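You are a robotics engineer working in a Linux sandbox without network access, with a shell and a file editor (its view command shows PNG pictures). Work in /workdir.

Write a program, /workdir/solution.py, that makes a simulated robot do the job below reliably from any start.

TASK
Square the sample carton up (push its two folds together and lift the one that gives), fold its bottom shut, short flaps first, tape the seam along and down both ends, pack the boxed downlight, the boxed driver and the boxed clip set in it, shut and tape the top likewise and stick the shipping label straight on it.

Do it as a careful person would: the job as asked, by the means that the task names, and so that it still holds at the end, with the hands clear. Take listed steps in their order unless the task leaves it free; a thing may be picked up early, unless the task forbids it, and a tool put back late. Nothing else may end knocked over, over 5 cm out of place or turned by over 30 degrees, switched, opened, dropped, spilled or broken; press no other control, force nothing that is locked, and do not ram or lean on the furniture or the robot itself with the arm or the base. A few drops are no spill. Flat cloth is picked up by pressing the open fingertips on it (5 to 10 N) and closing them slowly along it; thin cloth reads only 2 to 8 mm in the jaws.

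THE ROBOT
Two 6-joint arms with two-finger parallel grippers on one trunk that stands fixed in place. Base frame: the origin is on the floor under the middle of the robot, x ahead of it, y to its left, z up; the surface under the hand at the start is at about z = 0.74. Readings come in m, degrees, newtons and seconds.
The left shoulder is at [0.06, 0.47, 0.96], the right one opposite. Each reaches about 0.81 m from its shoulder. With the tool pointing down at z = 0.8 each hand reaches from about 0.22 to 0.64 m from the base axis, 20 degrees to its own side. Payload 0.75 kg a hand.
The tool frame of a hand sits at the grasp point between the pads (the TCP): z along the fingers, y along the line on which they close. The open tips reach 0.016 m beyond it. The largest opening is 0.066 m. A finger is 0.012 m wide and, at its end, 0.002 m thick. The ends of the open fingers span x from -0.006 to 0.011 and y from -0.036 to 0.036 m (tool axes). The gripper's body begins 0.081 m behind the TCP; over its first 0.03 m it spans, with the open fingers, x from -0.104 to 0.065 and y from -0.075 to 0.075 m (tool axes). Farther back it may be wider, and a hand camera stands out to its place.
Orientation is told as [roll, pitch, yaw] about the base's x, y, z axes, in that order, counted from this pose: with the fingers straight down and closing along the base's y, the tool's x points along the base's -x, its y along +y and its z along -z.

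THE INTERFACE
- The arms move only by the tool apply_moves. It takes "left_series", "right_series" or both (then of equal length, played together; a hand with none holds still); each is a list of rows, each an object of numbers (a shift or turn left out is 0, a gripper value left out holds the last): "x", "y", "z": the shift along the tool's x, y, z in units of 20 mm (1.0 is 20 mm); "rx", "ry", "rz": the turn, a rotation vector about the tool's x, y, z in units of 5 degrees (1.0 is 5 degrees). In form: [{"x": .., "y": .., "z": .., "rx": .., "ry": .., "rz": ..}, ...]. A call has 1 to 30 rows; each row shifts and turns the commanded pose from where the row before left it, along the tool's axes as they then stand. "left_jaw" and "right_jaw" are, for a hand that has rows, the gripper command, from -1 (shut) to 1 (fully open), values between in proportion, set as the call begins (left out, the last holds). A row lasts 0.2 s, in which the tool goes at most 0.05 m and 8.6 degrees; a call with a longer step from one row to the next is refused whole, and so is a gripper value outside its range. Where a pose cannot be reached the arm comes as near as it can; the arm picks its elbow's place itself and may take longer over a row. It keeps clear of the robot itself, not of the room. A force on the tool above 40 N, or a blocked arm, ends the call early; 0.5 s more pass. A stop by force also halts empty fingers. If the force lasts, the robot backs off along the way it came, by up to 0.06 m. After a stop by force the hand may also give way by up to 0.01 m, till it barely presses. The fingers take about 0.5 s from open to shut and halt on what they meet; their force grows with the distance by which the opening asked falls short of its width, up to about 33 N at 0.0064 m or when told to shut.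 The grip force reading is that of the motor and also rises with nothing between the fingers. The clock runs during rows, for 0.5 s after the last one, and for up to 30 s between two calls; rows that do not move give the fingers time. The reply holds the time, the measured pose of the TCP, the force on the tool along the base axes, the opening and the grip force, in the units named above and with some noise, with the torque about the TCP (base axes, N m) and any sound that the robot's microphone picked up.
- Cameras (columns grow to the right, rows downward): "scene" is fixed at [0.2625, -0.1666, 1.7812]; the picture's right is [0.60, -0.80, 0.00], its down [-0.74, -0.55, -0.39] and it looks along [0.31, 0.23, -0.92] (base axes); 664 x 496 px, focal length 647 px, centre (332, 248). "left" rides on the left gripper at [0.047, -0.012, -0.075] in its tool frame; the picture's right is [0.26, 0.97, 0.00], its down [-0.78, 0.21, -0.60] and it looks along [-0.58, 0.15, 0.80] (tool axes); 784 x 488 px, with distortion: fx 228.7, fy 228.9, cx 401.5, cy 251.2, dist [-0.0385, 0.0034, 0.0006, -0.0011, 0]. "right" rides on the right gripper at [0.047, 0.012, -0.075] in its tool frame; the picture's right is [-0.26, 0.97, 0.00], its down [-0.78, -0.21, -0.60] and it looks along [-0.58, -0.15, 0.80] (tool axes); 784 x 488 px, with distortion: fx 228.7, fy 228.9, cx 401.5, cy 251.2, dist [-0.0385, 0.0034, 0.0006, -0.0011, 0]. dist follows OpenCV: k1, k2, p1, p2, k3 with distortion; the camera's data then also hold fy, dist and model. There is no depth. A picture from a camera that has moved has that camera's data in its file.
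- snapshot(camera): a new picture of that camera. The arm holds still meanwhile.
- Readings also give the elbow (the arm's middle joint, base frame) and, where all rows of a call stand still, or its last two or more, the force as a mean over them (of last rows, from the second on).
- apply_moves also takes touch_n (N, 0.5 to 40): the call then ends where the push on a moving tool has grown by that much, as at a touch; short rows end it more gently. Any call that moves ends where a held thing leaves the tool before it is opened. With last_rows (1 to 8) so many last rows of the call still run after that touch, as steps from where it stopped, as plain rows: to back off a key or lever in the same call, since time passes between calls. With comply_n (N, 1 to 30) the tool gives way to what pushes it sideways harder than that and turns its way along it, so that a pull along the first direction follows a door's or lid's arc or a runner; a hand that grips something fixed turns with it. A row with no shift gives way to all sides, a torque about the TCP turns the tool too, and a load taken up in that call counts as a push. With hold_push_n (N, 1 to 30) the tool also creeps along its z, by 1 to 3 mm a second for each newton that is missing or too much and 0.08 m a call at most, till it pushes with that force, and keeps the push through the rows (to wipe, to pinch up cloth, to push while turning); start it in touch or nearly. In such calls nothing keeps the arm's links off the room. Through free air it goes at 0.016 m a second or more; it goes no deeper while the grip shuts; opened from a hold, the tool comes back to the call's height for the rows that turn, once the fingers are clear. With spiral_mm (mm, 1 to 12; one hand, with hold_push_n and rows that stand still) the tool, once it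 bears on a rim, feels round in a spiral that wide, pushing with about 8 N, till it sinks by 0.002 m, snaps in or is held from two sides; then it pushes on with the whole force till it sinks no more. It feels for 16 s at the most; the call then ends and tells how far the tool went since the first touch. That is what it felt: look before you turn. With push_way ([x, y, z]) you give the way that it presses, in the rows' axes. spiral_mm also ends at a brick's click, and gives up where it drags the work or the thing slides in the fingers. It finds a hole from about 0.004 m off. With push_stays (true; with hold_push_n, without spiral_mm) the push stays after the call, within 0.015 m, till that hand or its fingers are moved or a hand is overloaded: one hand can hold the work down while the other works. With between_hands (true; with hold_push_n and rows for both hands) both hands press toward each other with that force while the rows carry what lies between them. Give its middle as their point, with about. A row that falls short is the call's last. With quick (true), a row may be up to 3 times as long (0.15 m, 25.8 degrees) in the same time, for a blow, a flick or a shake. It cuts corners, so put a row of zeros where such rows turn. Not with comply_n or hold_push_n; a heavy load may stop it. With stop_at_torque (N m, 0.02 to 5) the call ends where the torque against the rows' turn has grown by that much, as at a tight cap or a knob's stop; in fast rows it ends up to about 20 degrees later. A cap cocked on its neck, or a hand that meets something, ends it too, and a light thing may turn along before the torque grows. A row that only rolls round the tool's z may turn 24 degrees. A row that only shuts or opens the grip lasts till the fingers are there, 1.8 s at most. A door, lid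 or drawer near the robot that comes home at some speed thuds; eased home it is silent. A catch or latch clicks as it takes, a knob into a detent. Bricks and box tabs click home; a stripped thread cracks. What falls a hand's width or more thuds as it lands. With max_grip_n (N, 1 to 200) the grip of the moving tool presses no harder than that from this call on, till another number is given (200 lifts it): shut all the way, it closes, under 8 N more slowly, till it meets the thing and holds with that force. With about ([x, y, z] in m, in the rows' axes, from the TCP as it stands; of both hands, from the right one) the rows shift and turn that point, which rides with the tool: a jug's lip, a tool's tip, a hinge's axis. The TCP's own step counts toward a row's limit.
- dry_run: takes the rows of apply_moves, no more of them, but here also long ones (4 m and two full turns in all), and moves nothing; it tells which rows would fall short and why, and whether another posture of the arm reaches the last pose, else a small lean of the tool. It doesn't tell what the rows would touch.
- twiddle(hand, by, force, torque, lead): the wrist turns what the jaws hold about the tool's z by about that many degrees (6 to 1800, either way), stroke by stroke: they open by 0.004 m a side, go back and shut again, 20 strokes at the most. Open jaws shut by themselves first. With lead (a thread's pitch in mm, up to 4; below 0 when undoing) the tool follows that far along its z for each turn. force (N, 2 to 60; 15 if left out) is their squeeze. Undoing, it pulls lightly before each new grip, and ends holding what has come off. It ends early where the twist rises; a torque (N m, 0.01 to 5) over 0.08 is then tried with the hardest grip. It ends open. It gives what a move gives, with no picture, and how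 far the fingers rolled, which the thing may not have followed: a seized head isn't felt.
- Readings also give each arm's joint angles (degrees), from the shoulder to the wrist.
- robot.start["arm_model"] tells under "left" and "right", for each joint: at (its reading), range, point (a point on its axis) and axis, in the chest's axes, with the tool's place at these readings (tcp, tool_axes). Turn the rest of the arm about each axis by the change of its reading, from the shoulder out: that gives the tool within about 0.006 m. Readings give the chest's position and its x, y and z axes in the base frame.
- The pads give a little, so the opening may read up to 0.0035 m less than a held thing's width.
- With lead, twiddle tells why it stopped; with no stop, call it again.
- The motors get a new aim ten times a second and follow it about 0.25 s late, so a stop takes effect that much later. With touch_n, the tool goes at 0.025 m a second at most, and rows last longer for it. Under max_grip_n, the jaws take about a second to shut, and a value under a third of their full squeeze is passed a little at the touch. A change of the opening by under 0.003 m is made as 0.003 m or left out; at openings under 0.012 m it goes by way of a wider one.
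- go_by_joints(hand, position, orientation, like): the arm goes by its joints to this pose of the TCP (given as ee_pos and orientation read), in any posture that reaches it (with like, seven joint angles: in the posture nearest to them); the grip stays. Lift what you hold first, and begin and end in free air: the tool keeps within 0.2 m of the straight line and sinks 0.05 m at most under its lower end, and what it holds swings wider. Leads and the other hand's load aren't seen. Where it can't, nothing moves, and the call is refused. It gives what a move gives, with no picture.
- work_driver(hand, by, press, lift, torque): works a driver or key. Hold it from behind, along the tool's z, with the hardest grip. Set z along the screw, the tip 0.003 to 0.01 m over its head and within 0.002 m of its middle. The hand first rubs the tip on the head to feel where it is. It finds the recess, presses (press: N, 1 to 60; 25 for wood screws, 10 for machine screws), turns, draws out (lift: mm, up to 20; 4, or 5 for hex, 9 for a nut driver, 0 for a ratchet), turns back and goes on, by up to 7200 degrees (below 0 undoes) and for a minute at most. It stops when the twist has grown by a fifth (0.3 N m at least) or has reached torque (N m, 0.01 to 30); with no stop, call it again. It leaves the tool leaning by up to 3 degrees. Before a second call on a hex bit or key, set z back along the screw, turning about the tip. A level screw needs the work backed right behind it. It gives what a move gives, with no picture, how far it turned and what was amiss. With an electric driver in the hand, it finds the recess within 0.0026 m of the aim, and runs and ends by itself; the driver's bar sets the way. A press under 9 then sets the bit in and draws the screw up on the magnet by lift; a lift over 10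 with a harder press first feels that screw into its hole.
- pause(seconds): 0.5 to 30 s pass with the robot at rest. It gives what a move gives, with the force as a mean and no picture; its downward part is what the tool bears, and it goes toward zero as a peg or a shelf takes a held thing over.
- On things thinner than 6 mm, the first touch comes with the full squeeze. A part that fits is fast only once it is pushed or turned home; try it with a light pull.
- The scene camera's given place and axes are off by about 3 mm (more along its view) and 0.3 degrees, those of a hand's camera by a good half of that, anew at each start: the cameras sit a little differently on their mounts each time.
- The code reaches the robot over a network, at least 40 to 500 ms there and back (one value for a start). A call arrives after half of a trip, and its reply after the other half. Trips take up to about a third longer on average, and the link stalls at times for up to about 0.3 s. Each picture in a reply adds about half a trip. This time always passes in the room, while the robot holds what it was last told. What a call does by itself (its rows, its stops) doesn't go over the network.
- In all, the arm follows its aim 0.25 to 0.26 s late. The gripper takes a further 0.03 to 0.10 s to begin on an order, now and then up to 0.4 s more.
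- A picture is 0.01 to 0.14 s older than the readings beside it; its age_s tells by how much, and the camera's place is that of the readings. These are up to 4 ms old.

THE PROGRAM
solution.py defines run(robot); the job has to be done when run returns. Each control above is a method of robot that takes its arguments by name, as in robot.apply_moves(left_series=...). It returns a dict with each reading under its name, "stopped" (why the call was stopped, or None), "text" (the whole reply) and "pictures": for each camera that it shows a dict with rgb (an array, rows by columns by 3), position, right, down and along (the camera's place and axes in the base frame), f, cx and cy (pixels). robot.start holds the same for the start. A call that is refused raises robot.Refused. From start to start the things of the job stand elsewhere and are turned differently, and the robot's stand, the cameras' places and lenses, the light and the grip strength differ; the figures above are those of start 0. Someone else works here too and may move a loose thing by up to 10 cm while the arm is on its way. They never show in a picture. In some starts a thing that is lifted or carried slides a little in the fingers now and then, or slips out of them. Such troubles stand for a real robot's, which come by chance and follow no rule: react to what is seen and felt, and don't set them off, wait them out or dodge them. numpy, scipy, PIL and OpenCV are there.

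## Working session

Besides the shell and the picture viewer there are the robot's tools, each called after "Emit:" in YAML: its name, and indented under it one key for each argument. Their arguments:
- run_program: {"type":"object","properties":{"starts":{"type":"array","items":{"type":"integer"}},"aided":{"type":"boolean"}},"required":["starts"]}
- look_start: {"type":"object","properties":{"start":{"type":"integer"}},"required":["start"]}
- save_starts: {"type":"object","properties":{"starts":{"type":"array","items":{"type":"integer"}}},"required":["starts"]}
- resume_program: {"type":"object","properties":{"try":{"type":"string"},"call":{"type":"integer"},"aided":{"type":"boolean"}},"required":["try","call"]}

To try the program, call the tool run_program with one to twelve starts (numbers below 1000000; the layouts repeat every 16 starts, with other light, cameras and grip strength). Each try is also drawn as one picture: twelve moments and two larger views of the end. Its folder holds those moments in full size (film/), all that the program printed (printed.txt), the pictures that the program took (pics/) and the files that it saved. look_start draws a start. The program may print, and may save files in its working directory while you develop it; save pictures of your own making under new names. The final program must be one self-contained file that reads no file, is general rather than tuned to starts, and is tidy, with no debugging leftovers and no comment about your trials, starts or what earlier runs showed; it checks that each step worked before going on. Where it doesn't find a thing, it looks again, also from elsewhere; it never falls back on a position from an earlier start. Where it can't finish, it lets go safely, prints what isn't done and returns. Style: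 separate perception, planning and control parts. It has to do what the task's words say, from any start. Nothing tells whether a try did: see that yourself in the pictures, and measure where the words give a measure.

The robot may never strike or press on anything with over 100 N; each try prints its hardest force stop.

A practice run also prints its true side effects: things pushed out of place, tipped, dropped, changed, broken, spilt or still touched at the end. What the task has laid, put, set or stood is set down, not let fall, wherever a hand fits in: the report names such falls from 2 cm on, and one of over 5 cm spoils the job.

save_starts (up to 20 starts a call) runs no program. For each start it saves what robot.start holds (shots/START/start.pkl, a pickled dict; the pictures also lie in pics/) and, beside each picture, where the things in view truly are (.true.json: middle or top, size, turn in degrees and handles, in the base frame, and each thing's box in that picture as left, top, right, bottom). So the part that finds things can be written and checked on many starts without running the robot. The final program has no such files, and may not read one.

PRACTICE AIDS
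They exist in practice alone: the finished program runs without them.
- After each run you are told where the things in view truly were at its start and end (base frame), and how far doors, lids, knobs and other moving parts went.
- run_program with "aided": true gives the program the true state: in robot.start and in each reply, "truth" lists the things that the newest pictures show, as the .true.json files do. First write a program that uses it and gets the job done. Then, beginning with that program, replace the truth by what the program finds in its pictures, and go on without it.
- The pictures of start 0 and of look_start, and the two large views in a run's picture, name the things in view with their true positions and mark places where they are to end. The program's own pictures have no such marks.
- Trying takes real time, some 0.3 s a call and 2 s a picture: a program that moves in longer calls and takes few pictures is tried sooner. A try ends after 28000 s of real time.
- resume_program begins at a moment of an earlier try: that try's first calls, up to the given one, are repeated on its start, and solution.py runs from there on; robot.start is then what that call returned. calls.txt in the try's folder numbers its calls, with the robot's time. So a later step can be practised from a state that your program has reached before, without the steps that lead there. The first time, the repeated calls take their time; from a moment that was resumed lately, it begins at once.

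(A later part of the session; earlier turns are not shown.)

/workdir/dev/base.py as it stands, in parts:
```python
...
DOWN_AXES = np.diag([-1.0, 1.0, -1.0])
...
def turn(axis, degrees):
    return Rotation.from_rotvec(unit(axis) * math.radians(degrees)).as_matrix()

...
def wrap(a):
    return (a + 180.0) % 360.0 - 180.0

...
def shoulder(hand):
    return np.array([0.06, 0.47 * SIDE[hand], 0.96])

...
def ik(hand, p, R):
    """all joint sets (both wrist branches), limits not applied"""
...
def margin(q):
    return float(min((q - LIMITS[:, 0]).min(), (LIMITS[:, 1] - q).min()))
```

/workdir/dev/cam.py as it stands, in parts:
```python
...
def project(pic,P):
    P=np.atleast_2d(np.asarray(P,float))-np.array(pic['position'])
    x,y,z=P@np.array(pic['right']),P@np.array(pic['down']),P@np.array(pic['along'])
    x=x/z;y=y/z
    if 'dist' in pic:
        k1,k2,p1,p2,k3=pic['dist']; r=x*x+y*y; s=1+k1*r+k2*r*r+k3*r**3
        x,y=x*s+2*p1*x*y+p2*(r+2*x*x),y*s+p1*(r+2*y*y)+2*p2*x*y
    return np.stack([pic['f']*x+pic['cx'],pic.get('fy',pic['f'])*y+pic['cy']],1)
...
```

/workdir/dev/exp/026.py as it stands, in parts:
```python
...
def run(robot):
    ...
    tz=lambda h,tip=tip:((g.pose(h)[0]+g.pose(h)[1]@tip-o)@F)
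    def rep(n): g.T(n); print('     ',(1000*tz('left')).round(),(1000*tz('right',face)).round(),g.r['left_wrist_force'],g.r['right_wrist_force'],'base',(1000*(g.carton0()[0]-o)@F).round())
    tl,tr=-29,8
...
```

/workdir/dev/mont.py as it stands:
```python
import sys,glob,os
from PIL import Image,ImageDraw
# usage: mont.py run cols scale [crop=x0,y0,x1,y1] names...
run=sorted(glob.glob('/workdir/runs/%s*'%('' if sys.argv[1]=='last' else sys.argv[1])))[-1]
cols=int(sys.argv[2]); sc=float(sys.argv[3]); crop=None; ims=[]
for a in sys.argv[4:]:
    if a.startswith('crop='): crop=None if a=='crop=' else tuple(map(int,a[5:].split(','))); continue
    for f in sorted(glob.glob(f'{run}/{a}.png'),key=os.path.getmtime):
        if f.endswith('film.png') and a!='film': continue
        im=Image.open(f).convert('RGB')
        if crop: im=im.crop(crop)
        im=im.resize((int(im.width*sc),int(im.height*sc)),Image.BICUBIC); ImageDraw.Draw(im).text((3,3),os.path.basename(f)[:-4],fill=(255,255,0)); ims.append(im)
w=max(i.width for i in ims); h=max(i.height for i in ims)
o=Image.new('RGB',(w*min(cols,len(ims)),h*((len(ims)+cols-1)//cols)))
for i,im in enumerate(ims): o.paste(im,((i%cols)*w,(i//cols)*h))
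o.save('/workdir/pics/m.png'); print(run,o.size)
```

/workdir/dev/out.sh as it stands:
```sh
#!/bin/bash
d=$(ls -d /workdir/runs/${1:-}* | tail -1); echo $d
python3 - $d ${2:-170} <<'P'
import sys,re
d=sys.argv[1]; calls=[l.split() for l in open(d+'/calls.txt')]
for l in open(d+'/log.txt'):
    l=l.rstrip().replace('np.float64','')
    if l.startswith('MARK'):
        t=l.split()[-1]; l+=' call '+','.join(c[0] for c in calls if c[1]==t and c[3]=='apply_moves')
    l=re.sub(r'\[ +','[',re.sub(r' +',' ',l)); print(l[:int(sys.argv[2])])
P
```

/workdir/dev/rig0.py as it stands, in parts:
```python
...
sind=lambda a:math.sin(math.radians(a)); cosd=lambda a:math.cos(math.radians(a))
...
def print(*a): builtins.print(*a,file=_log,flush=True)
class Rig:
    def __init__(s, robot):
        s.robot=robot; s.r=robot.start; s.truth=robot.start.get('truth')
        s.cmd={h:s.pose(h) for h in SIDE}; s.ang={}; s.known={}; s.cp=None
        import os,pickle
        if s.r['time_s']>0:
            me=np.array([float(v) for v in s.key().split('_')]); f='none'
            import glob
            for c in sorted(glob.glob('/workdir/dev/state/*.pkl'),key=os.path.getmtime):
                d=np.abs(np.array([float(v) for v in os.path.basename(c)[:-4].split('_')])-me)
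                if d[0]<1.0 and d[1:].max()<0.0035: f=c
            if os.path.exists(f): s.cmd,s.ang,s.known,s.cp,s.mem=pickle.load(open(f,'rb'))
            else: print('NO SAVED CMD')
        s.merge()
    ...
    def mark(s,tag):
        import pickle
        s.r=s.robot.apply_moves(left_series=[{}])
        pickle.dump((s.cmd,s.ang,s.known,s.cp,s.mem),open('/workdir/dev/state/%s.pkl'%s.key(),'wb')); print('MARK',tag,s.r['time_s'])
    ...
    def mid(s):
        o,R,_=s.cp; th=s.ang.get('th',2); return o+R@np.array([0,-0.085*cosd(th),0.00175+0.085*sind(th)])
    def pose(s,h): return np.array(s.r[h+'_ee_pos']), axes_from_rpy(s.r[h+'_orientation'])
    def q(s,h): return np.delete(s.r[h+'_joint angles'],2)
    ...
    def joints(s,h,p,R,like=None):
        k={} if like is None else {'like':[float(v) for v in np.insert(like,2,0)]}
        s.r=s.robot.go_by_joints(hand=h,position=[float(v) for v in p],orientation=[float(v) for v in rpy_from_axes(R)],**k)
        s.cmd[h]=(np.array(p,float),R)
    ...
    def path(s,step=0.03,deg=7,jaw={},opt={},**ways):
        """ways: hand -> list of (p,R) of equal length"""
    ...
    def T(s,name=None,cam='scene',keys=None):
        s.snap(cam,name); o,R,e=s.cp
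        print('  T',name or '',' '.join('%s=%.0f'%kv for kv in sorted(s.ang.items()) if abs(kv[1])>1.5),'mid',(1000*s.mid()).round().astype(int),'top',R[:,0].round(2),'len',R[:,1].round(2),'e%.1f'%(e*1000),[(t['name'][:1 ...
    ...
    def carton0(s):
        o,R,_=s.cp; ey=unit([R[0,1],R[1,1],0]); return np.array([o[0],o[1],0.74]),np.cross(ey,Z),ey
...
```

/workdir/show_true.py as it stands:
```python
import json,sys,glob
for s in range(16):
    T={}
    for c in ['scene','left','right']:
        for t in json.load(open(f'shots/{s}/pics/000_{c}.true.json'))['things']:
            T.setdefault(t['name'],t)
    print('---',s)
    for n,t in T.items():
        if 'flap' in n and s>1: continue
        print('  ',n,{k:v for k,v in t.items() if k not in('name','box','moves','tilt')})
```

```bash
cd /workdir
cat > solution.py <<'E'
import sys; sys.path.insert(0,'/workdir/dev')
from rig0 import *
@safe
def run(robot):
    g=Rig(robot); D=DOWN_AXES; tip=np.array([0,0,0.015])
    g.T('a'); m=g.mid(); o,ex,ey=g.carton0(); F=np.column_stack([ex,ey,Z])
    tz=lambda h:((g.pose(h)[0]+g.pose(h)[1]@tip-m)@F)
    def rep(n):
        g.T(n); print('     ',(1000*tz('left')).round(),(1000*tz('right')).round(),g.r['left_wrist_force'],g.r['right_wrist_force'],g.q('left').round(),g.q('right').round())
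        if abs(g.ang['th']-90)>25: raise SystemExit
    def Lp(c,F,y,a=0,z=0,w=0.02): R=F@turn(Y,a-90)@turn(X,-90)@turn(Z,-90)@D; return (c+F@[0,y,z]+F@turn(Y,a)@Z*w-R@tip,R)
    def Rp(c,F,y,a=0,z=0,w=0.02): R=F@turn(Y,30+a/2)@turn(X,90)@turn(Z,90)@D; return (c+F@[0,-y,z]+F@turn(Y,a)@Z*w-R@tip,R)
    m=m+F@[0,0.008,0]; s=0.09; r=0.108
    g.path(step=0.01,left=[Lp(m,F,0.135,z=0.003)],right=[Rp(m,F,0.14,z=-0.005)])
    g.path(step=0.005,left=[Lp(m,F,s,z=0.003)],right=[Rp(m,F,r,z=-0.005)]); rep('sq')
    g.path(step=0.008,left=[Lp(m,F,s,z=0.11)],right=[Rp(m,F,r,z=0.10)]); rep('up')
    m2=np.array([0.42,0.0,0.74+0.137]); F2=np.eye(3); s=r=0.098
    g.path(step=0.01,deg=3,left=[Lp(m2,F2,s,z=0.06)],right=[Rp(m2,F2,r,z=0.055)])
    m=m2;F=F2; rep('mv')
    A=range(10,91,10)
    g.path(deg=5,left=[Lp(m,F,s,a,0.06) for a in A],right=[Rp(m,F,r,a,0.055) for a in A]); rep('rot')
    g.path(step=0.004,left=[Lp(m,F,s,90,0.0)],right=[Rp(m,F,r,90,-0.002)]); rep('down')
    g.path(step=0.006,left=[Lp(m,F,0.18,90,0.0)],right=[Rp(m,F,0.18,90,-0.002)]); rep('rel')
    g.path(jaw={'left':-1},left=[Lp(m,F,0.23,90,0.2)],right=[Rp(m,F,0.23,90,0.2)])
    g.joints('left',np.array([0.36,0.30,1.1]),D,like=ik('left',np.array([0.36,0.30,1.1]),D)[0]); g.joints('right',np.array([0.36,-0.28,1.1]),D); rep('end'); g.mark('stand')
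E
```

```text
(no output)
```

Emit:
resume_program:
  try: "030_start11"
  call: 55
  aided: true

```text
start 11: the program ran to its end; ended at 150 s after 19 calls; force stops 0; side effects: none; picture: runs/033_start11/film.png
truly, at the start (base frame, m): sample carton middle [0.378, 0.009, 0.742], turned -102.0 degrees; boxed downlight middle [0.495, 0.324, 0.761], turned -60.0 degrees; sample carton inside top [0.334, 0.018, 0.828], turned -102.0 degrees; boxed driver middle [0.305, 0.422, 0.756], turned 6.0 degrees; boxed clip set middle [0.321, 0.292, 0.755], turned -37.0 degrees; shipping label middle [0.66, -0.255, 0.815], turned -91.0 degrees; sample carton back wall middle [0.343, -0.158, 0.752], turned to 178.0 degrees (shut 90.0, open 0.0); sample carton back bottom flap middle [0.251, -0.138, 0.752], turned to 0.0 degrees (shut 90.0, open 0.0); sample carton left wall middle [0.385, 0.043, 0.749], turned to 2.0 degrees (shut 90.0, open 0.0); sample carton back top flap middle [0.434, -0.177, 0.752], turned to 0.0 degrees (shut 90.0, open 0.0); sample carton front bottom flap middle [0.286, 0.028, 0.742], turned to 0.0 degrees (shut 90.0, open 0.0); sample carton left bottom flap middle [0.297, 0.062, 0.749], turned to 0.0 degrees (shut 90.0, open 0.0); sample carton front top flap middle [0.469, -0.011, 0.742], turned to 0.0 degrees (shut 90.0, open 0.0); sample carton left top flap middle [0.473, 0.024, 0.749], turned to 0.0 degrees (shut 90.0, open 0.0); leaflet middle [0.727, 0.136, 0.873], turned -86.0 degrees; red tape gun middle [0.428, -0.428, 0.769], turned -16.0 degrees
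truly, at the end (base frame, m): sample carton middle [0.351, 0.001, 0.876], turned -89.0 degrees; boxed downlight middle [0.495, 0.324, 0.761], turned -60.0 degrees; sample carton inside top [0.437, 0.002, 0.921], turned -89.0 degrees; boxed driver middle [0.305, 0.422, 0.756], turned 6.0 degrees; boxed clip set middle [0.321, 0.292, 0.755], turned -37.0 degrees; shipping label middle [0.66, -0.255, 0.815], turned -91.0 degrees; sample carton right bottom flap middle [0.439, -0.119, 0.966], turned to 0.0 degrees (shut 90.0, open 0.0); sample carton left bottom flap middle [0.436, 0.124, 0.966], turned to -0.0 degrees (shut 90.0, open 0.0); sample carton right wall middle [0.439, -0.119, 0.876], turned to 90.3 degrees (shut 90.0, open 0.0); sample carton left wall middle [0.436, 0.124, 0.876], turned to 90.3 degrees (shut 90.0, open 0.0); sample carton front bottom flap middle [0.351, 0.001, 0.97], turned to 0.2 degrees (shut 90.0, open 0.0); sample carton back bottom flap middle [0.524, 0.004, 0.97], turned to 0.0 degrees (shut 90.0, open 0.0); sample carton right top flap middle [0.439, -0.119, 0.787], turned to 0.0 degrees (shut 90.0, open 0.0); sample carton left top flap middle [0.436, 0.124, 0.787], turned to -0.0 degrees (shut 90.0, open 0.0); red tape gun middle [0.428, -0.428, 0.769], turned -16.0 degrees; sample carton back wall middle [0.524, 0.004, 0.876], turned to 89.7 degrees (shut 90.0, open 0.0)
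truly, parts that move: sample carton back wall turns from 90 (shut) to 0 (open) degrees: 178 at the start, 86.8 to 178 on the way, 89.7 at the end; sample carton back bottom flap turns from 90 (shut) to 0 (open) degrees: 0 at the start, 0 to 0 on the way, 0 at the end; sample carton left wall turns from 90 (shut) to 0 (open) degrees: 2 at the start, 2 to 93.2 on the way, 90.3 at the end; sample carton back top flap turns from 90 (shut) to 0 (open) degrees: 0 at the start, -0.7 to 3.7 on the way, -0.7 at the end; sample carton front bottom flap turns from 90 (shut) to 0 (open) degrees: 0 at the start, 0 to 0.2 on the way, 0.2 at the end; sample carton left bottom flap turns from 90 (shut) to 0 (open) degrees: 0 at the start, 0 to 0 on the way, -0 at the end; sample carton front top flap turns from 90 (shut) to 0 (open) degrees: 0 at the start, 0 to 1.9 on the way, 1.9 at the end; sample carton left top flap turns from 90 (shut) to 0 (open) degrees: 0 at the start, 0 to 0 on the way, -0 at the end
```

```bash
cd /workdir; dev/out.sh 033 260; python3 dev/mont.py last 3 0.6 up rot end
```

```text
/workdir/runs/033_start11
 T a th=90 mid [376 -86 829] top [0.92 -0.39 -0. ] len [0.39 0.92 -0. ] e0.5
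 T sq th=90 mid [392 -74 829] top [0.89 -0.46 -0. ] len [0.46 0.89 0. ] e0.6
 [19. 134. 13.] [4. -112. 19.] [1.1, 15.3, 3.0] [-9.3, -16.7, 4.4] [27. 62. 72. -85. -84. -42.] [26. 42. 145. 140. 95. -153.]
 T up th=89 mid [397 -73 924] top [0.88 -0.47 -0.01] len [0.47 0.88 -0.02] e0.5
 [23. 137. 106.] [6. -109. 119.] [13.6, 8.4, -4.1] [-4.5, -9.4, -4.8] [26. 50. 75. -86. -83. -33.] [26. 15. 150. 139. 78. -139.]
 T mv th=86 mid [446 2 930] top [1. -0. -0.02] len [0. 1. -0.04] e0.5
 [25. 126. 61.] [24. -124. 78.] [5.1, 15.3, -4.1] [-5.1, -18.8, 2.0] [19. 32. 110. -72. -75. -53.] [20. 30. 111. 110. 75. -114.]
 T rot th=93 mid [447 1 917] top [0. 0.04 -1. ] len [-0.01 1. 0.04] e0.5
 [40. 127. 47.] [46. -126. 57.] [-5.2, 17.4, 0.7] [-4.8, -16.8, 1.5] [18. 36. 107. -73. -75. 36.] [18. 36. 106. 108. 76. -69.]
 T down bt=4 th=93 mid [452 2 876] top [-0. -0. -1.] len [-0.02 1. 0. ] e0.4
 [44. 128. 2.] [51. -125. 22.] [-3.1, 19.2, 9.7] [-5.5, -18.1, 14.8] [18. 44. 104. -70. -79. 31.] [18. 43. 103. 111. 80. -74.]
 T rel ft=2 th=90 mid [438 2 876] top [-0. -0. -1.] len [-0.01 1. -0. ] e0.4
 [17. 179. -14.] [22. -174. -3.] [3.7, -1.3, -4.7] [3.8, 0.9, -3.6] [11. 44. 110. -80. -84. 28.] [12. 44. 108. 101. 85. -77.]
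 T end ft=2 th=90 mid [437 2 876] top [0. 0. -1.] len [-0.01 1. -0. ] e0.5
 [-59. 302. 196.] [-60. -281. 194.] [1.2, 0.0, -0.2] [-0.2, -0.5, -3.9] [29. -1. 86. -0. 97. 30.] [32. 1. 84. 0. 98. 32.]
MARK stand 149.8 call 74
/workdir/runs/033_start11 (1194, 297)
```

View /workdir/pics/m.png

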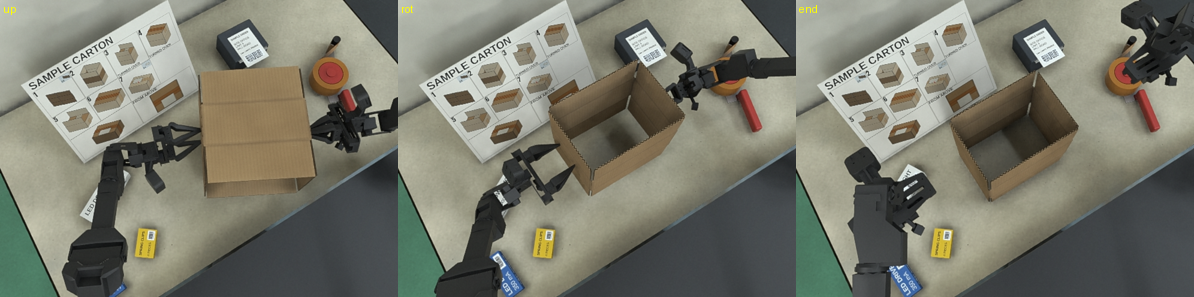

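```bash
cd /workdir; cp solution.py dev/exp/033.py
cat > solution.py <<'E'
import sys; sys.path.insert(0,'/workdir/dev')
from rig0 import *
@safe
def run(robot):
    g=Rig(robot); D=DOWN_AXES; tip=np.array([0,0,0.015])
    g.T('a'); m=g.mid(); o,ex,ey=g.carton0(); F=np.column_stack([ex,ey,Z])
    tz=lambda h:((g.pose(h)[0]+g.pose(h)[1]@tip-m)@F)
    def rep(n):
        g.T(n); print('     ',(1000*tz('left')).round(),(1000*tz('right')).round(),g.r['left_wrist_force'],g.r['right_wrist_force'])
    def S(s,f,r=0.06,gap=0.004):
        t=55-30*min(max(f,0),90)/90; R=F@turn(X,-s*t)@D
        return (m+F@[0,s*(0.12-r*sind(f)+gap*cosd(f)),0.047+r*cosd(f)+gap*sind(f)]-R@tip,R)
    def both(fs,step=0.01,**k): g.path(step=step,jaw={'left':-1,'right':-1},left=[S(1,f,**k) for f in fs],right=[S(-1,f,**k) for f in fs])
    both([0],0.03,gap=0.05)
    both(range(0,91,10)); rep('f90')
    both(range(80,9,-10)); rep('r90')
    both(range(20,121,10),r=0.05); rep('f120')
    both(range(110,39,-10),r=0.05); rep('r120')
    g.r=robot.pause(seconds=20); rep('w120'); g.mark('r120')
    both(range(50,141,10),r=0.05); rep('f140')
    both(range(130,49,-10),r=0.05); rep('r140')
    g.r=robot.pause(seconds=20); rep('w140'); g.mark('r140')
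E
```

```text
(no output)
```

Emit:
resume_program:
  try: "033_start11"
  call: 74
  aided: true

```text
start 11: the program ran to its end; ended at 217 s after 20 calls; force stops 0; side effects: order right bottom is still touched; picture: runs/034_start11/film.png
truly, at the start (base frame, m): sample carton middle [0.378, 0.009, 0.742], turned -102.0 degrees; boxed downlight middle [0.495, 0.324, 0.761], turned -60.0 degrees; sample carton inside top [0.334, 0.018, 0.828], turned -102.0 degrees; boxed driver middle [0.305, 0.422, 0.756], turned 6.0 degrees; boxed clip set middle [0.321, 0.292, 0.755], turned -37.0 degrees; shipping label middle [0.66, -0.255, 0.815], turned -91.0 degrees; sample carton back wall middle [0.343, -0.158, 0.752], turned to 178.0 degrees (shut 90.0, open 0.0); sample carton back bottom flap middle [0.251, -0.138, 0.752], turned to 0.0 degrees (shut 90.0, open 0.0); sample carton left wall middle [0.385, 0.043, 0.749], turned to 2.0 degrees (shut 90.0, open 0.0); sample carton back top flap middle [0.434, -0.177, 0.752], turned to 0.0 degrees (shut 90.0, open 0.0); sample carton front bottom flap middle [0.286, 0.028, 0.742], turned to 0.0 degrees (shut 90.0, open 0.0); sample carton left bottom flap middle [0.297, 0.062, 0.749], turned to 0.0 degrees (shut 90.0, open 0.0); sample carton front top flap middle [0.469, -0.011, 0.742], turned to 0.0 degrees (shut 90.0, open 0.0); sample carton left top flap middle [0.473, 0.024, 0.749], turned to 0.0 degrees (shut 90.0, open 0.0); leaflet middle [0.727, 0.136, 0.873], turned -86.0 degrees; red tape gun middle [0.428, -0.428, 0.769], turned -16.0 degrees
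truly, at the end (base frame, m): sample carton middle [0.345, 0.002, 0.876], turned -89.0 degrees; boxed downlight middle [0.495, 0.324, 0.761], turned -60.0 degrees; sample carton inside top [0.431, 0.004, 0.921], turned -89.0 degrees; boxed driver middle [0.305, 0.422, 0.756], turned 6.0 degrees; boxed clip set middle [0.321, 0.292, 0.755], turned -37.0 degrees; shipping label middle [0.66, -0.255, 0.815], turned -91.0 degrees; sample carton right bottom flap middle [0.434, -0.079, 0.938], turned to 69.9 degrees (shut 90.0, open 0.0); sample carton left bottom flap middle [0.43, 0.084, 0.94], turned to 67.5 degrees (shut 90.0, open 0.0); sample carton right wall middle [0.434, -0.12, 0.876], turned to 89.0 degrees (shut 90.0, open 0.0); sample carton left wall middle [0.43, 0.124, 0.876], turned to 89.0 degrees (shut 90.0, open 0.0); sample carton back bottom flap middle [0.518, 0.002, 0.97], turned to 0.7 degrees (shut 90.0, open 0.0); sample carton front bottom flap middle [0.345, 0.002, 0.97], turned to 0.2 degrees (shut 90.0, open 0.0); sample carton back wall middle [0.518, 0.002, 0.876], turned to 91.0 degrees (shut 90.0, open 0.0); sample carton right top flap middle [0.434, -0.12, 0.787], turned to 0.0 degrees (shut 90.0, open 0.0); sample carton left top flap middle [0.43, 0.124, 0.787], turned to -0.0 degrees (shut 90.0, open 0.0); sample carton back top flap middle [0.518, 0.002, 0.783], turned to 0.1 degrees (shut 90.0, open 0.0)
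truly, parts that move: sample carton back wall turns from 90 (shut) to 0 (open) degrees: 178 at the start, 86.8 to 178 on the way, 91 at the end; sample carton back bottom flap turns from 90 (shut) to 0 (open) degrees: 0 at the start, -0.4 to 2 on the way, 0.7 at the end; sample carton left wall turns from 90 (shut) to 0 (open) degrees: 2 at the start, 2 to 93.2 on the way, 89 at the end; sample carton back top flap turns from 90 (shut) to 0 (open) degrees: 0 at the start, -1.4 to 3.7 on the way, 0.1 at the end; sample carton front bottom flap turns from 90 (shut) to 0 (open) degrees: 0 at the start, 0 to 0.2 on the way, 0.2 at the end; sample carton left bottom flap turns from 90 (shut) to 0 (open) degrees: 0 at the start, 0 to 123.9 on the way, 67.5 at the end; sample carton front top flap turns from 90 (shut) to 0 (open) degrees: 0 at the start, 0 to 1.9 on the way, 1.9 at the end; sample carton left top flap turns from 90 (shut) to 0 (open) degrees: 0 at the start, 0 to 0 on the way, -0 at the end
```

```bash
cd /workdir; dev/out.sh 034 260; python3 dev/mont.py last 3 0.9 crop=160,40,580,400 f90 f140 w140
```

```text
/workdir/runs/034_start11
 T a ft=2 th=90 mid [437 2 876] top [0. 0. -1.] len [-0.01 1. -0. ] e0.5
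 T f90 ft=2 lb=95 rb=96 th=90 mid [436 2 876] top [0. 0. -1.] len [-0.01 1. 0. ] e0.5
 [6. 71. 46.] [5. -70. 45.] [-3.9, 6.8, 3.8] [-2.3, -6.3, 2.2]
 T r90 ft=2 lb=49 rb=50 th=90 mid [432 1 876] top [0. 0. -1.] len [-0.02 1. 0. ] e0.5
 [-2. 112. 90.] [0. -113. 90.] [6.6, -3.2, -0.5] [4.5, 3.6, -1.0]
 T f120 bt=2 ft=2 lb=116 rb=116 th=89 mid [436 3 876] top [0. 0. -1.] len [-0.02 1. 0. ] e0.5
 [2. 75. 27.] [3. -75. 27.] [1.7, -1.4, 6.2] [1.1, 0.3, 8.7]
 T r120 ft=2 lb=61 rb=62 th=89 mid [432 2 876] top [0. 0. -1.] len [-0.02 1. 0. ] e0.5
 [-2. 91. 70.] [-1. -91. 69.] [5.0, -2.9, -0.6] [5.5, 3.7, -0.7]
 T w120 ft=2 lb=61 rb=61 th=89 mid [432 2 876] top [0. -0. -1.] len [-0.02 1. -0. ] e0.6
 [-3. 92. 72.] [-2. -92. 71.] [2.8, -1.2, -1.7] [2.8, 1.7, -1.1]
MARK r120 189.3 call 87
 T f140 bb=2 ft=2 lb=124 rb=120 th=89 mid [434 3 876] top [-0. -0. -1.] len [-0.02 1. -0. ] e0.4
 [2. 77. 20.] [3. -76. 24.] [3.5, -4.5, 12.6] [2.6, 4.6, 13.7]
 T r140 ft=2 lb=70 rb=73 th=89 mid [432 2 876] top [-0. -0. -1.] len [-0.02 1. -0. ] e0.6
 [-2. 84. 64.] [-2. -84. 64.] [5.2, -3.2, -0.5] [5.2, 5.0, -0.4]
 T w140 ft=2 lb=68 rb=70 th=89 mid [432 2 876] top [-0. 0. -1.] len [-0.02 1. 0. ] e0.5
 [-2. 85. 66.] [-2. -85. 66.] [2.1, -2.1, -0.2] [2.8, 1.0, -0.3]
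MARK r140 216.6 call 94
/workdir/runs/034_start11 (1134, 324)
```

View /workdir/pics/m.png

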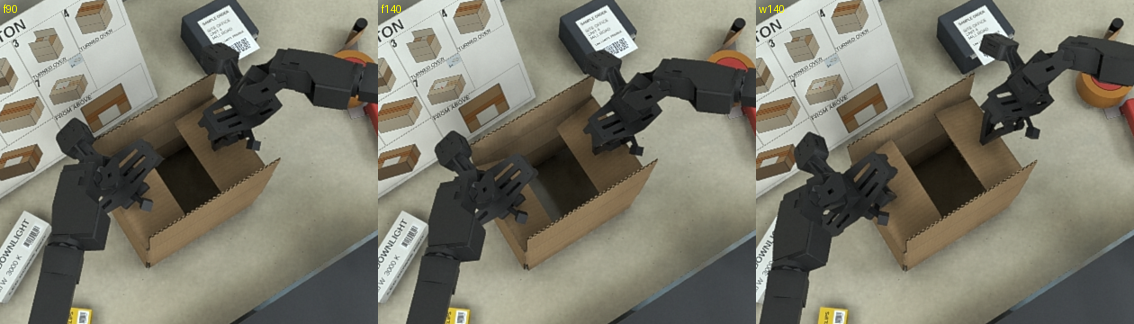

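```bash
cd /workdir
ls pics runs/014_start11 runs/016_start11 runs/013_start11 runs/005_start9 runs/004_start9| head -100
```

```text
pics:
all0.png
all1.png
m.png

runs/004_start9:
calls.txt
film
film.png
pics
printed.txt
rel.pkl
rel.png
rel2.pkl
rel2.png
s0.pkl
s0.png
s1.pkl
s1.png
s10.pkl
s10.png
s2.pkl
s2.png
s25.pkl
s25.png
s45.pkl
s45.png
s70.pkl
s70.png
s90.pkl
s90.png
solution.py

runs/005_start9:
calls.txt
d10.pkl
d10.png
d20.pkl
d20.png
d25.pkl
d25.png
d30.pkl
d30.png
d35.pkl
d35.png
d40.pkl
d40.png
film
film.png
l.pkl
l.png
log.txt
pics
printed.txt
r.pkl
r.png
rel.pkl
rel.png
rel2.pkl
rel2.png
s10.pkl
s10.png
s25.pkl
s25.png
s45.pkl
s45.png
s70.pkl
s70.png
s90.pkl
s90.png
solution.py

runs/013_start11:
calls.txt
film
film.png
gun0.pkl
gun0.png
gun1.pkl
gun1.png
gun2.pkl
gun2.png
gun3.pkl
gun3.png
gun4.pkl
gun4.png
gun5.pkl
gun5.png
gun6.pkl
gun6.png
gun7.pkl
gun7.png
log.txt
pics
printed.txt
solution.py

runs/014_start11:
ar.pkl
ar.png
```

```bash
cd /workdir; ls runs/014_start11/*.png runs/016_start11/*.png | xargs -n1 basename | tr '\n' ' '; python3 dev/mont.py 013 2 0.8 gun0 gun2 gun4 gun6; cat runs/014_start11/solution.py
```

```text
ar.png br.png cr.png d.png dr.png er.png film.png a.png b.png b2.png c0.png c1.png c2.png d.png film.png s1.png /workdir/runs/013_start11 (1254, 780)
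import sys; sys.path.insert(0,'/workdir/dev')
from rig0 import *
ROLLER=np.array([0.1425,-0.0515,0])
def run(robot):
    g=Rig(robot); D=DOWN_AXES
    o,ex,ey=g.carton0()
    t=g.thing('red tape gun')
    c=np.array(t['centre']); F=turn(Z,t['yaw'])
    Rg=turn(Y,-30)@D; pg=np.array([-0.047,-0.017,-0.010])
    def rel(tag):
        g.snap('right',tag+'r'); t=g.thing('red tape gun'); p,R=g.pose('right')
        G=R@Rg.T; 
        if t: print(tag,'centre off',((np.array(t['centre'])-(p-G@pg))@G*1000).round(),'handle off',((np.array(t['handles'][0])-(p+G@(np.array([-0.094,-0.017,0])-pg)))@G*1000).round(),t['yaw'],t['tilt'],[x['name'] for x in g.truth if 'tape' in x['name']])
        g.say(tag,['right'],q=True)
    g.go('right',c+F@pg+Z*0.12,F@Rg)
    g.go('right',c+F@pg,F@Rg,step=0.015); rel('a')
    g.grip('right',-1,5); rel('b')
    g.go('right',c+F@pg+Z*0.15,step=0.015); rel('c')
    def gun(P,phi):
        G=turn(Y,phi)@np.column_stack([X,Z,-Y]); return P+G@(pg-ROLLER),G@Rg
    g.path(jaw={'left':-1},left=[(o+ey*0.06+Z*0.1,turn(X,-25)@D),(o+ey*0.06+Z*0.04,None)]); g.touch('left',-Z); g.go('left',g.cmd['left'][0]-Z*0.003); g.say('l',['left'])
    P=np.array([0.47,-0.13,0.85])
    g.go('right',*gun(P,60)); rel('d'); g.snap('scene','d')
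    P[2]=0.79; g.go('right',*gun(P,60)); rel('e')
```

View /workdir/pics/m.png

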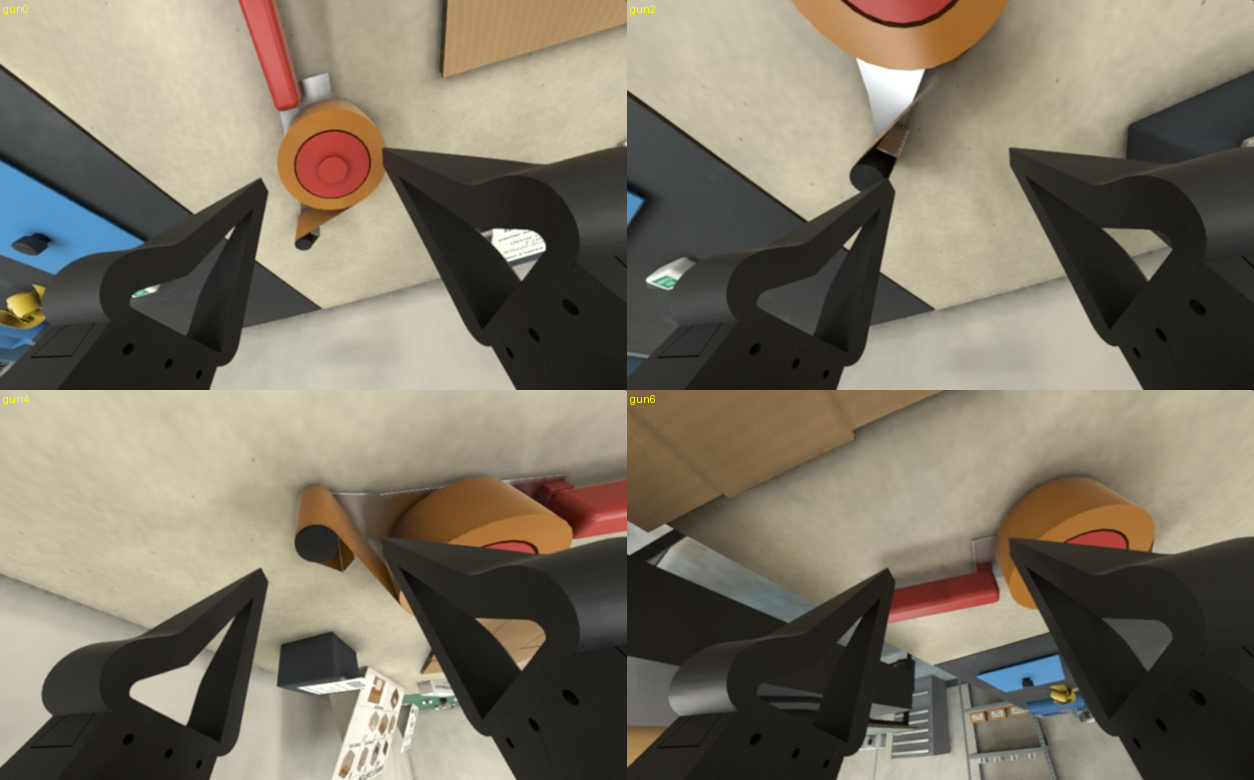

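```bash
cd /workdir; python3 - <<'E'
import sys,pickle; sys.path.insert(0,'dev')
from base import *; from cam import *
from PIL import Image
ims=[]
for i in (1,2,3,4,5,7):
    pic,r,t=pickle.load(open('runs/013_start11/gun%d.pkl'%i,'rb'))
    c=np.array([0.428,-0.428,0.769])+turn(Z,-16)@np.array([0.125,-0.04,0])
    u,v=project(pic,c)[0]; d=np.linalg.norm(c-pic['position']); s=0.075/d*230
    ims.append(Image.fromarray(np.asarray(pic['rgb'])).crop((int(u-s),int(v-s),int(u+s),int(v+s))).resize((380,380),Image.BICUBIC).point(lambda v:int(255*(v/255)**0.7)))
o=Image.new('RGB',(1140,760))
for i,im in enumerate(ims): o.paste(im,((i%3)*380,(i//3)*380))
o.save('pics/m.png')
E
```

```text
(no output)
```

View /workdir/pics/m.png

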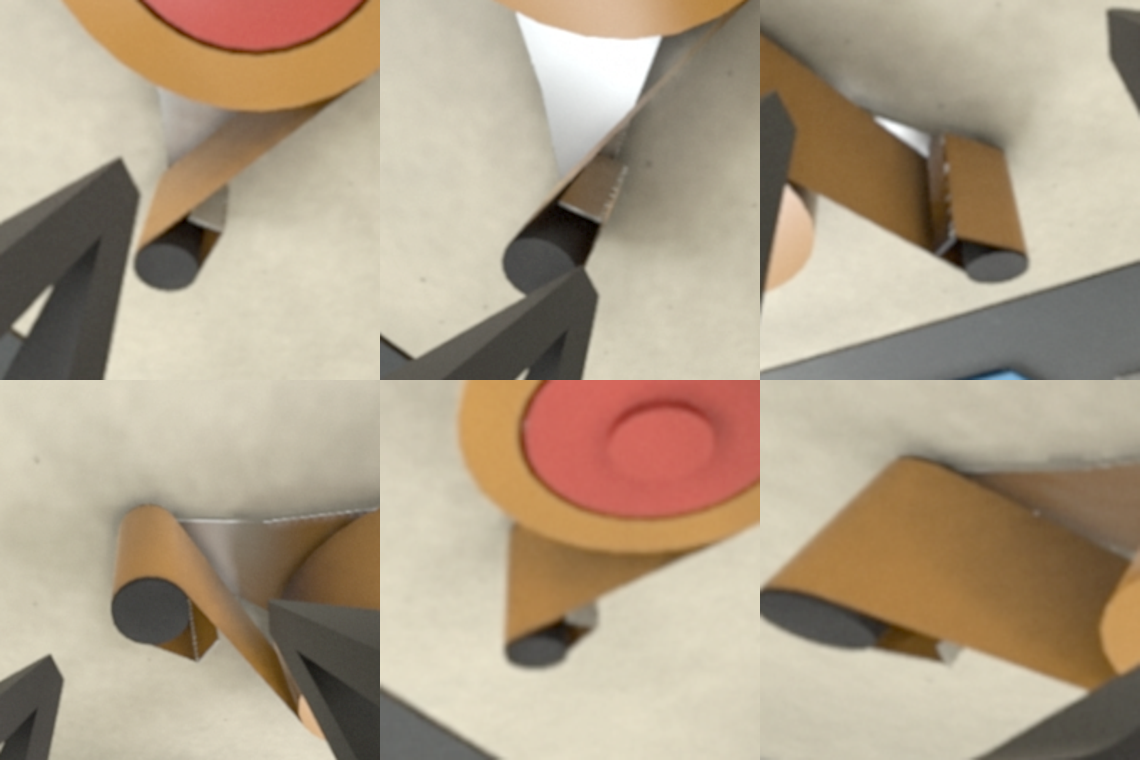

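```bash
cd /workdir; cat > dev/search_tape.py <<'E'
import sys; sys.path.insert(0,'/workdir/dev')
from base import *
ROLLER=np.array([0.1425,-0.0515,0]); pg=np.array([-0.047,-0.017,-0.008])
def poses(c,ang,ztop,psi,ph=(120,95,60,25)):
    F=turn(Z,ang-180); Rg=turn(Y,-psi)@DOWN_AXES; out=[]
    pts=[(0.15,-0.045,ph[0]),(0.135,0.0,ph[0]),(0.12,0.011,ph[1]),(0.06,0.011,(2*ph[1]+ph[2])/3),(0,0.011,(ph[1]+2*ph[2])/3),(-0.12,0.011,ph[2]),(-0.135,0,ph[3]),(-0.135,-0.05,ph[3]),(-0.17,-0.05,ph[3]+15)]
    for x,z,phi in pts:
        G=F@turn(Y,phi)@np.column_stack([X,Z,-Y]); P=np.array([c[0],c[1],0.74+ztop])+F@[x,0,z]
        out.append((P+G@(pg-ROLLER),G@Rg))
    return out
def score(ps):
    best=None
    for b in (0,1):
        q=None; m=1e9; sing=1e9; reach=0; qs=[]
        for p,R in ps:
            s=ik('right',p,R)
            if not s: return None
            q2=s[b] if q is None else min(s,key=lambda v:np.abs(wrap(v-q)).sum())
            if q is not None: q2=q+wrap(q2-q)
            q=q2; qs.append(q); m=min(m,margin(q)); sing=min(sing,abs(q[4])); reach=max(reach,np.linalg.norm(p-R[:,2]*HAND-shoulder('right')))
        if best is None or m>best[0]: best=(m,sing,reach,b,qs)
    return best
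if __name__=='__main__':
  for psi in (0,30,45):
    for ang in (200,180,160,140,120):
        row=''
        for c in ((0.36,0),(0.42,0),(0.48,0),(0.36,-0.08),(0.42,-0.08),(0.48,-0.08)):
            r=[score(poses(c,ang,z,psi)) for z in (0.191,0.108)]
            row+=' |  ----------- ' if None in r else ' | m%3.0f s%2.0f r%.2f'%(min(x[0] for x in r),min(x[1] for x in r),max(x[2] for x in r))
        print(psi,ang,row)
E
python3 dev/search_tape.py; python3 show_true.py 2>/dev/null | head -40 | cut -c1-220
```

```text
0 200  |  -----------  |  -----------  |  -----------  |  -----------  |  -----------  |  ----------- 
0 180  |  -----------  |  -----------  |  -----------  |  -----------  |  -----------  |  ----------- 
0 160  | m-44 s27 r0.53 | m-32 s25 r0.59 |  -----------  | m-42 s29 r0.51 | m-28 s28 r0.57 |  ----------- 
0 140  | m-75 s23 r0.52 | m-69 s22 r0.52 | m-64 s18 r0.53 | m-67 s27 r0.44 | m-60 s25 r0.46 | m-52 s24 r0.52
0 120  |  -----------  |  -----------  |  -----------  | m-87 s28 r0.55 | m-85 s27 r0.56 | m-84 s24 r0.56
30 200  |  -----------  |  -----------  |  -----------  |  -----------  |  -----------  |  ----------- 
30 180  |  -----------  |  -----------  |  -----------  |  -----------  |  -----------  |  ----------- 
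30 160  |  -----------  |  -----------  |  -----------  | m-65 s 8 r0.59 |  -----------  |  ----------- 
30 140  |  -----------  | m-53 s14 r0.60 | m-46 s19 r0.61 | m-68 s 9 r0.53 | m-51 s13 r0.54 | m-63 s12 r0.59
30 120  |  -----------  |  -----------  |  -----------  |  -----------  |  -----------  |  ----------- 
45 200  |  -----------  |  -----------  |  -----------  |  -----------  |  -----------  |  ----------- 
45 180  |  -----------  |  -----------  |  -----------  |  -----------  |  -----------  |  ----------- 
45 160  |  -----------  |  -----------  |  -----------  |  -----------  |  -----------  |  ----------- 
45 140  |  -----------  |  -----------  |  -----------  | m-49 s32 r0.59 | m-47 s35 r0.58 |  ----------- 
45 120  |  -----------  |  -----------  |  -----------  |  -----------  |  -----------  |  ----------- 
--- 0
   boxed downlight {'centre': [0.659, 0.42, 0.761], 'size': [0.165, 0.055, 0.042], 'yaw': 134.0, 'foot_top_z': [0.74, 0.782]}
   sample carton inside {'top': [0.43, 0.081, 0.828], 'size': [0.228, 0.158], 'yaw': -90.0}
   boxed driver {'centre': [0.39, 0.306, 0.756], 'size': [0.12, 0.046, 0.032], 'yaw': -177.0, 'foot_top_z': [0.74, 0.772]}
   boxed clip set {'centre': [0.688, 0.228, 0.755], 'size': [0.075, 0.05, 0.03], 'yaw': -43.0, 'foot_top_z': [0.74, 0.77]}
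   shipping label {'centre': [0.71, -0.204, 0.815], 'size': [0.076, 0.114, 0.0], 'yaw': -90.0, 'foot_top_z': [0.814, 0.816]}
   sample carton back bottom flap {'centre': [0.381, -0.089, 0.752], 'handles': [[0.346, -0.128, 0.752]], 'axis': [0.0, -1.0, 0.0], 'pivot': [0.424, -0.089, 0.752], 'now': 0.0, 'shut_open': [90.0, 0.0]}
   sample carton back wall {'centre': [0.475, -0.089, 0.752], 'axis': [-1.0, 0.0, 0.0], 'pivot': [0.475, -0.209, 0.75], 'now': 178.0, 'shut_open': [90.0, 0.0]}
   sample carton front bottom flap {'centre': [0.381, 0.081, 0.742], 'handles': [[0.346, 0.12, 0.742]], 'axis': [0.0, 1.0, 0.0], 'pivot': [0.424, 0.081, 0.742], 'now': 0.0, 'shut_open': [90.0, 0.0]}
   sample carton left bottom flap {'centre': [0.385, 0.116, 0.749], 'handles': [[0.35, 0.089, 0.75]], 'axis': [0.0, -1.0, 0.03], 'pivot': [0.428, 0.116, 0.749], 'now': 0.0, 'shut_open': [90.0, 0.0]}
   sample carton left wall {'centre': [0.475, 0.116, 0.749], 'axis': [-1.0, 0.0, 0.0], 'pivot': [0.475, 0.031, 0.75], 'now': 2.0, 'shut_open': [90.0, 0.0]}
   sample carton back top flap {'centre': [0.569, -0.089, 0.752], 'handles': [[0.604, -0.089, 0.752]], 'axis': [0.0, 1.0, 0.0], 'pivot': [0.526, -0.089, 0.752], 'now': 0.0, 'shut_open': [90.0, 0.0]}
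   sample carton front top flap {'centre': [0.569, 0.081, 0.742], 'handles': [[0.604, 0.081, 0.742]], 'axis': [0.0, -1.0, 0.0], 'pivot': [0.526, 0.081, 0.742], 'now': 0.0, 'shut_open': [90.0, 0.0]}
   sample carton left top flap {'centre': [0.565, 0.116, 0.749], 'handles': [[0.6, 0.116, 0.749]], 'axis': [0.0, 1.0, -0.03], 'pivot': [0.522, 0.116, 0.749], 'now': 0.0, 'shut_open': [90.0, 0.0]}
   red tape gun {'centre': [0.499, -0.357, 0.769], 'size': [0.307, 0.125, 0.058], 'yaw': 5.0, 'foot_top_z': [0.74, 0.798], 'handles': [[0.407, -0.382, 0.769]]}
--- 1
   sample carton {'centre': [0.471, 0.014, 0.742], 'size': [0.24, 0.101, 0.004], 'yaw': -125.0, 'foot_top_z': [0.74, 0.743]}
   boxed downlight {'centre': [0.456, 0.383, 0.761], 'size': [0.165, 0.055, 0.042], 'yaw': -96.0, 'foot_top_z': [0.74, 0.782]}
   sample carton inside {'top': [0.434, 0.04, 0.828], 'size': [0.228, 0.158], 'yaw': -125.0}
   boxed driver {'centre': [0.34, 0.224, 0.756], 'size': [0.12, 0.046, 0.032], 'yaw': 52.0, 'foot_top_z': [0.74, 0.772]}
   boxed clip set {'centre': [0.237, 0.282, 0.755], 'size': [0.075, 0.05, 0.03], 'yaw': -101.0, 'foot_top_z': [0.74, 0.77]}
   shipping label {'centre': [0.686, -0.228, 0.815], 'size': [0.076, 0.114, 0.0], 'yaw': -74.0, 'foot_top_z': [0.814, 0.816]}
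   sample carton back bottom flap {'centre': [0.296, -0.071, 0.752], 'handles': [[0.245, -0.083, 0.752]], 'axis': [-0.57, -0.82, 0.0], 'pivot': [0.332, -0.096, 0.752], 'now': 0.0, 'shut_open': [90.0, 0.0]}
   sample carton right bottom flap {'centre': [0.279, -0.102, 0.745], 'handles': [[0.266, -0.06, 0.744]], 'axis': [0.57, 0.82, -0.03], 'pivot': [0.315, -0.127, 0.745], 'now': -0.0, 'shut_open': [90.0, 0.0]}
   sample carton left bottom flap {'centre': [0.417, 0.094, 0.749], 'handles': [[0.373, 0.092, 0.75]], 'axis': [-0.57, -0.82, 0.03], 'pivot': [0.452, 0.07, 0.749], 'now': 0.0, 'shut_open': [90.0, 0.0]}
   sample carton back wall {'centre': [0.373, -0.125, 0.752], 'axis': [-0.82, 0.57, 0.0], 'pivot': [0.304, -0.223, 0.75], 'now': 178.0, 'shut_open': [90.0, 0.0]}
   sample carton front bottom flap {'centre': [0.394, 0.068, 0.742], 'handles': [[0.388, 0.12, 0.742]], 'axis': [0.57, 0.82, 0.0], 'pivot': [0.429, 0.043, 0.742], 'now': 0.0, 'shut_open': [90.0, 0.0]}
   sample carton back top flap {'centre': [0.45, -0.179, 0.752], 'handles': [[0.478, -0.199, 0.752]], 'axis': [0.57, 0.82, 0.0], 'pivot': [0.414, -0.154, 0.752], 'now': 0.0, 'shut_open': [90.0, 0.0]}
   sample carton left wall {'centre': [0.491, 0.043, 0.749], 'axis': [-0.82, 0.57, 0.0], 'pivot': [0.442, -0.027, 0.75], 'now': 2.0, 'shut_open': [90.0, 0.0]}
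   sample carton front top flap {'centre': [0.547, -0.04, 0.742], 'handles': [[0.576, -0.06, 0.742]], 'axis': [-0.57, -0.82, 0.0], 'pivot': [0.512, -0.015, 0.742], 'now': 0.0, 'shut_open': [90.0, 0.0]}
   sample carton left top flap {'centre': [0.564, -0.009, 0.749], 'handles': [[0.593, -0.029, 0.749]], 'axis': [0.57, 0.82, -0.03], 'pivot': [0.529, 0.016, 0.749], 'now': 0.0, 'shut_open': [90.0, 0.0]}
--- 2
   sample carton {'centre': [0.375, -0.019, 0.742], 'size': [0.24, 0.101, 0.004], 'yaw': -90.0, 'foot_top_z': [0.74, 0.743]}
   boxed downlight {'centre': [0.459, 0.278, 0.761], 'size': [0.165, 0.055, 0.042], 'yaw': -105.0, 'foot_top_z': [0.74, 0.782]}
   sample carton inside {'top': [0.33, -0.019, 0.828], 'size': [0.228, 0.158], 'yaw': -90.0}
   boxed driver {'centre': [0.582, -0.021, 0.756], 'size': [0.12, 0.046, 0.032], 'yaw': 45.0, 'foot_top_z': [0.74, 0.772]}
   boxed clip set {'centre': [0.221, 0.209, 0.755], 'size': [0.075, 0.05, 0.03], 'yaw': -92.0, 'foot_top_z': [0.74, 0.77]}
   shipping label {'centre': [0.61, -0.304, 0.815], 'size': [0.076, 0.114, 0.0], 'yaw': -90.0, 'foot_top_z': [0.814, 0.816]}
   sample carton left wall {'centre': [0.375, 0.016, 0.749], 'axis': [-1.0, 0.0, 0.0], 'pivot': [0.375, -0.069, 0.75], 'now': 2.0, 'shut_open': [90.0, 0.0]}
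   sample carton back wall {'centre': [0.375, -0.189, 0.752], 'axis': [-1.0, 0.0, 0.0], 'pivot': [0.375, -0.309, 0.75], 'now': 178.0, 'shut_open': [90.0, 0.0]}
```

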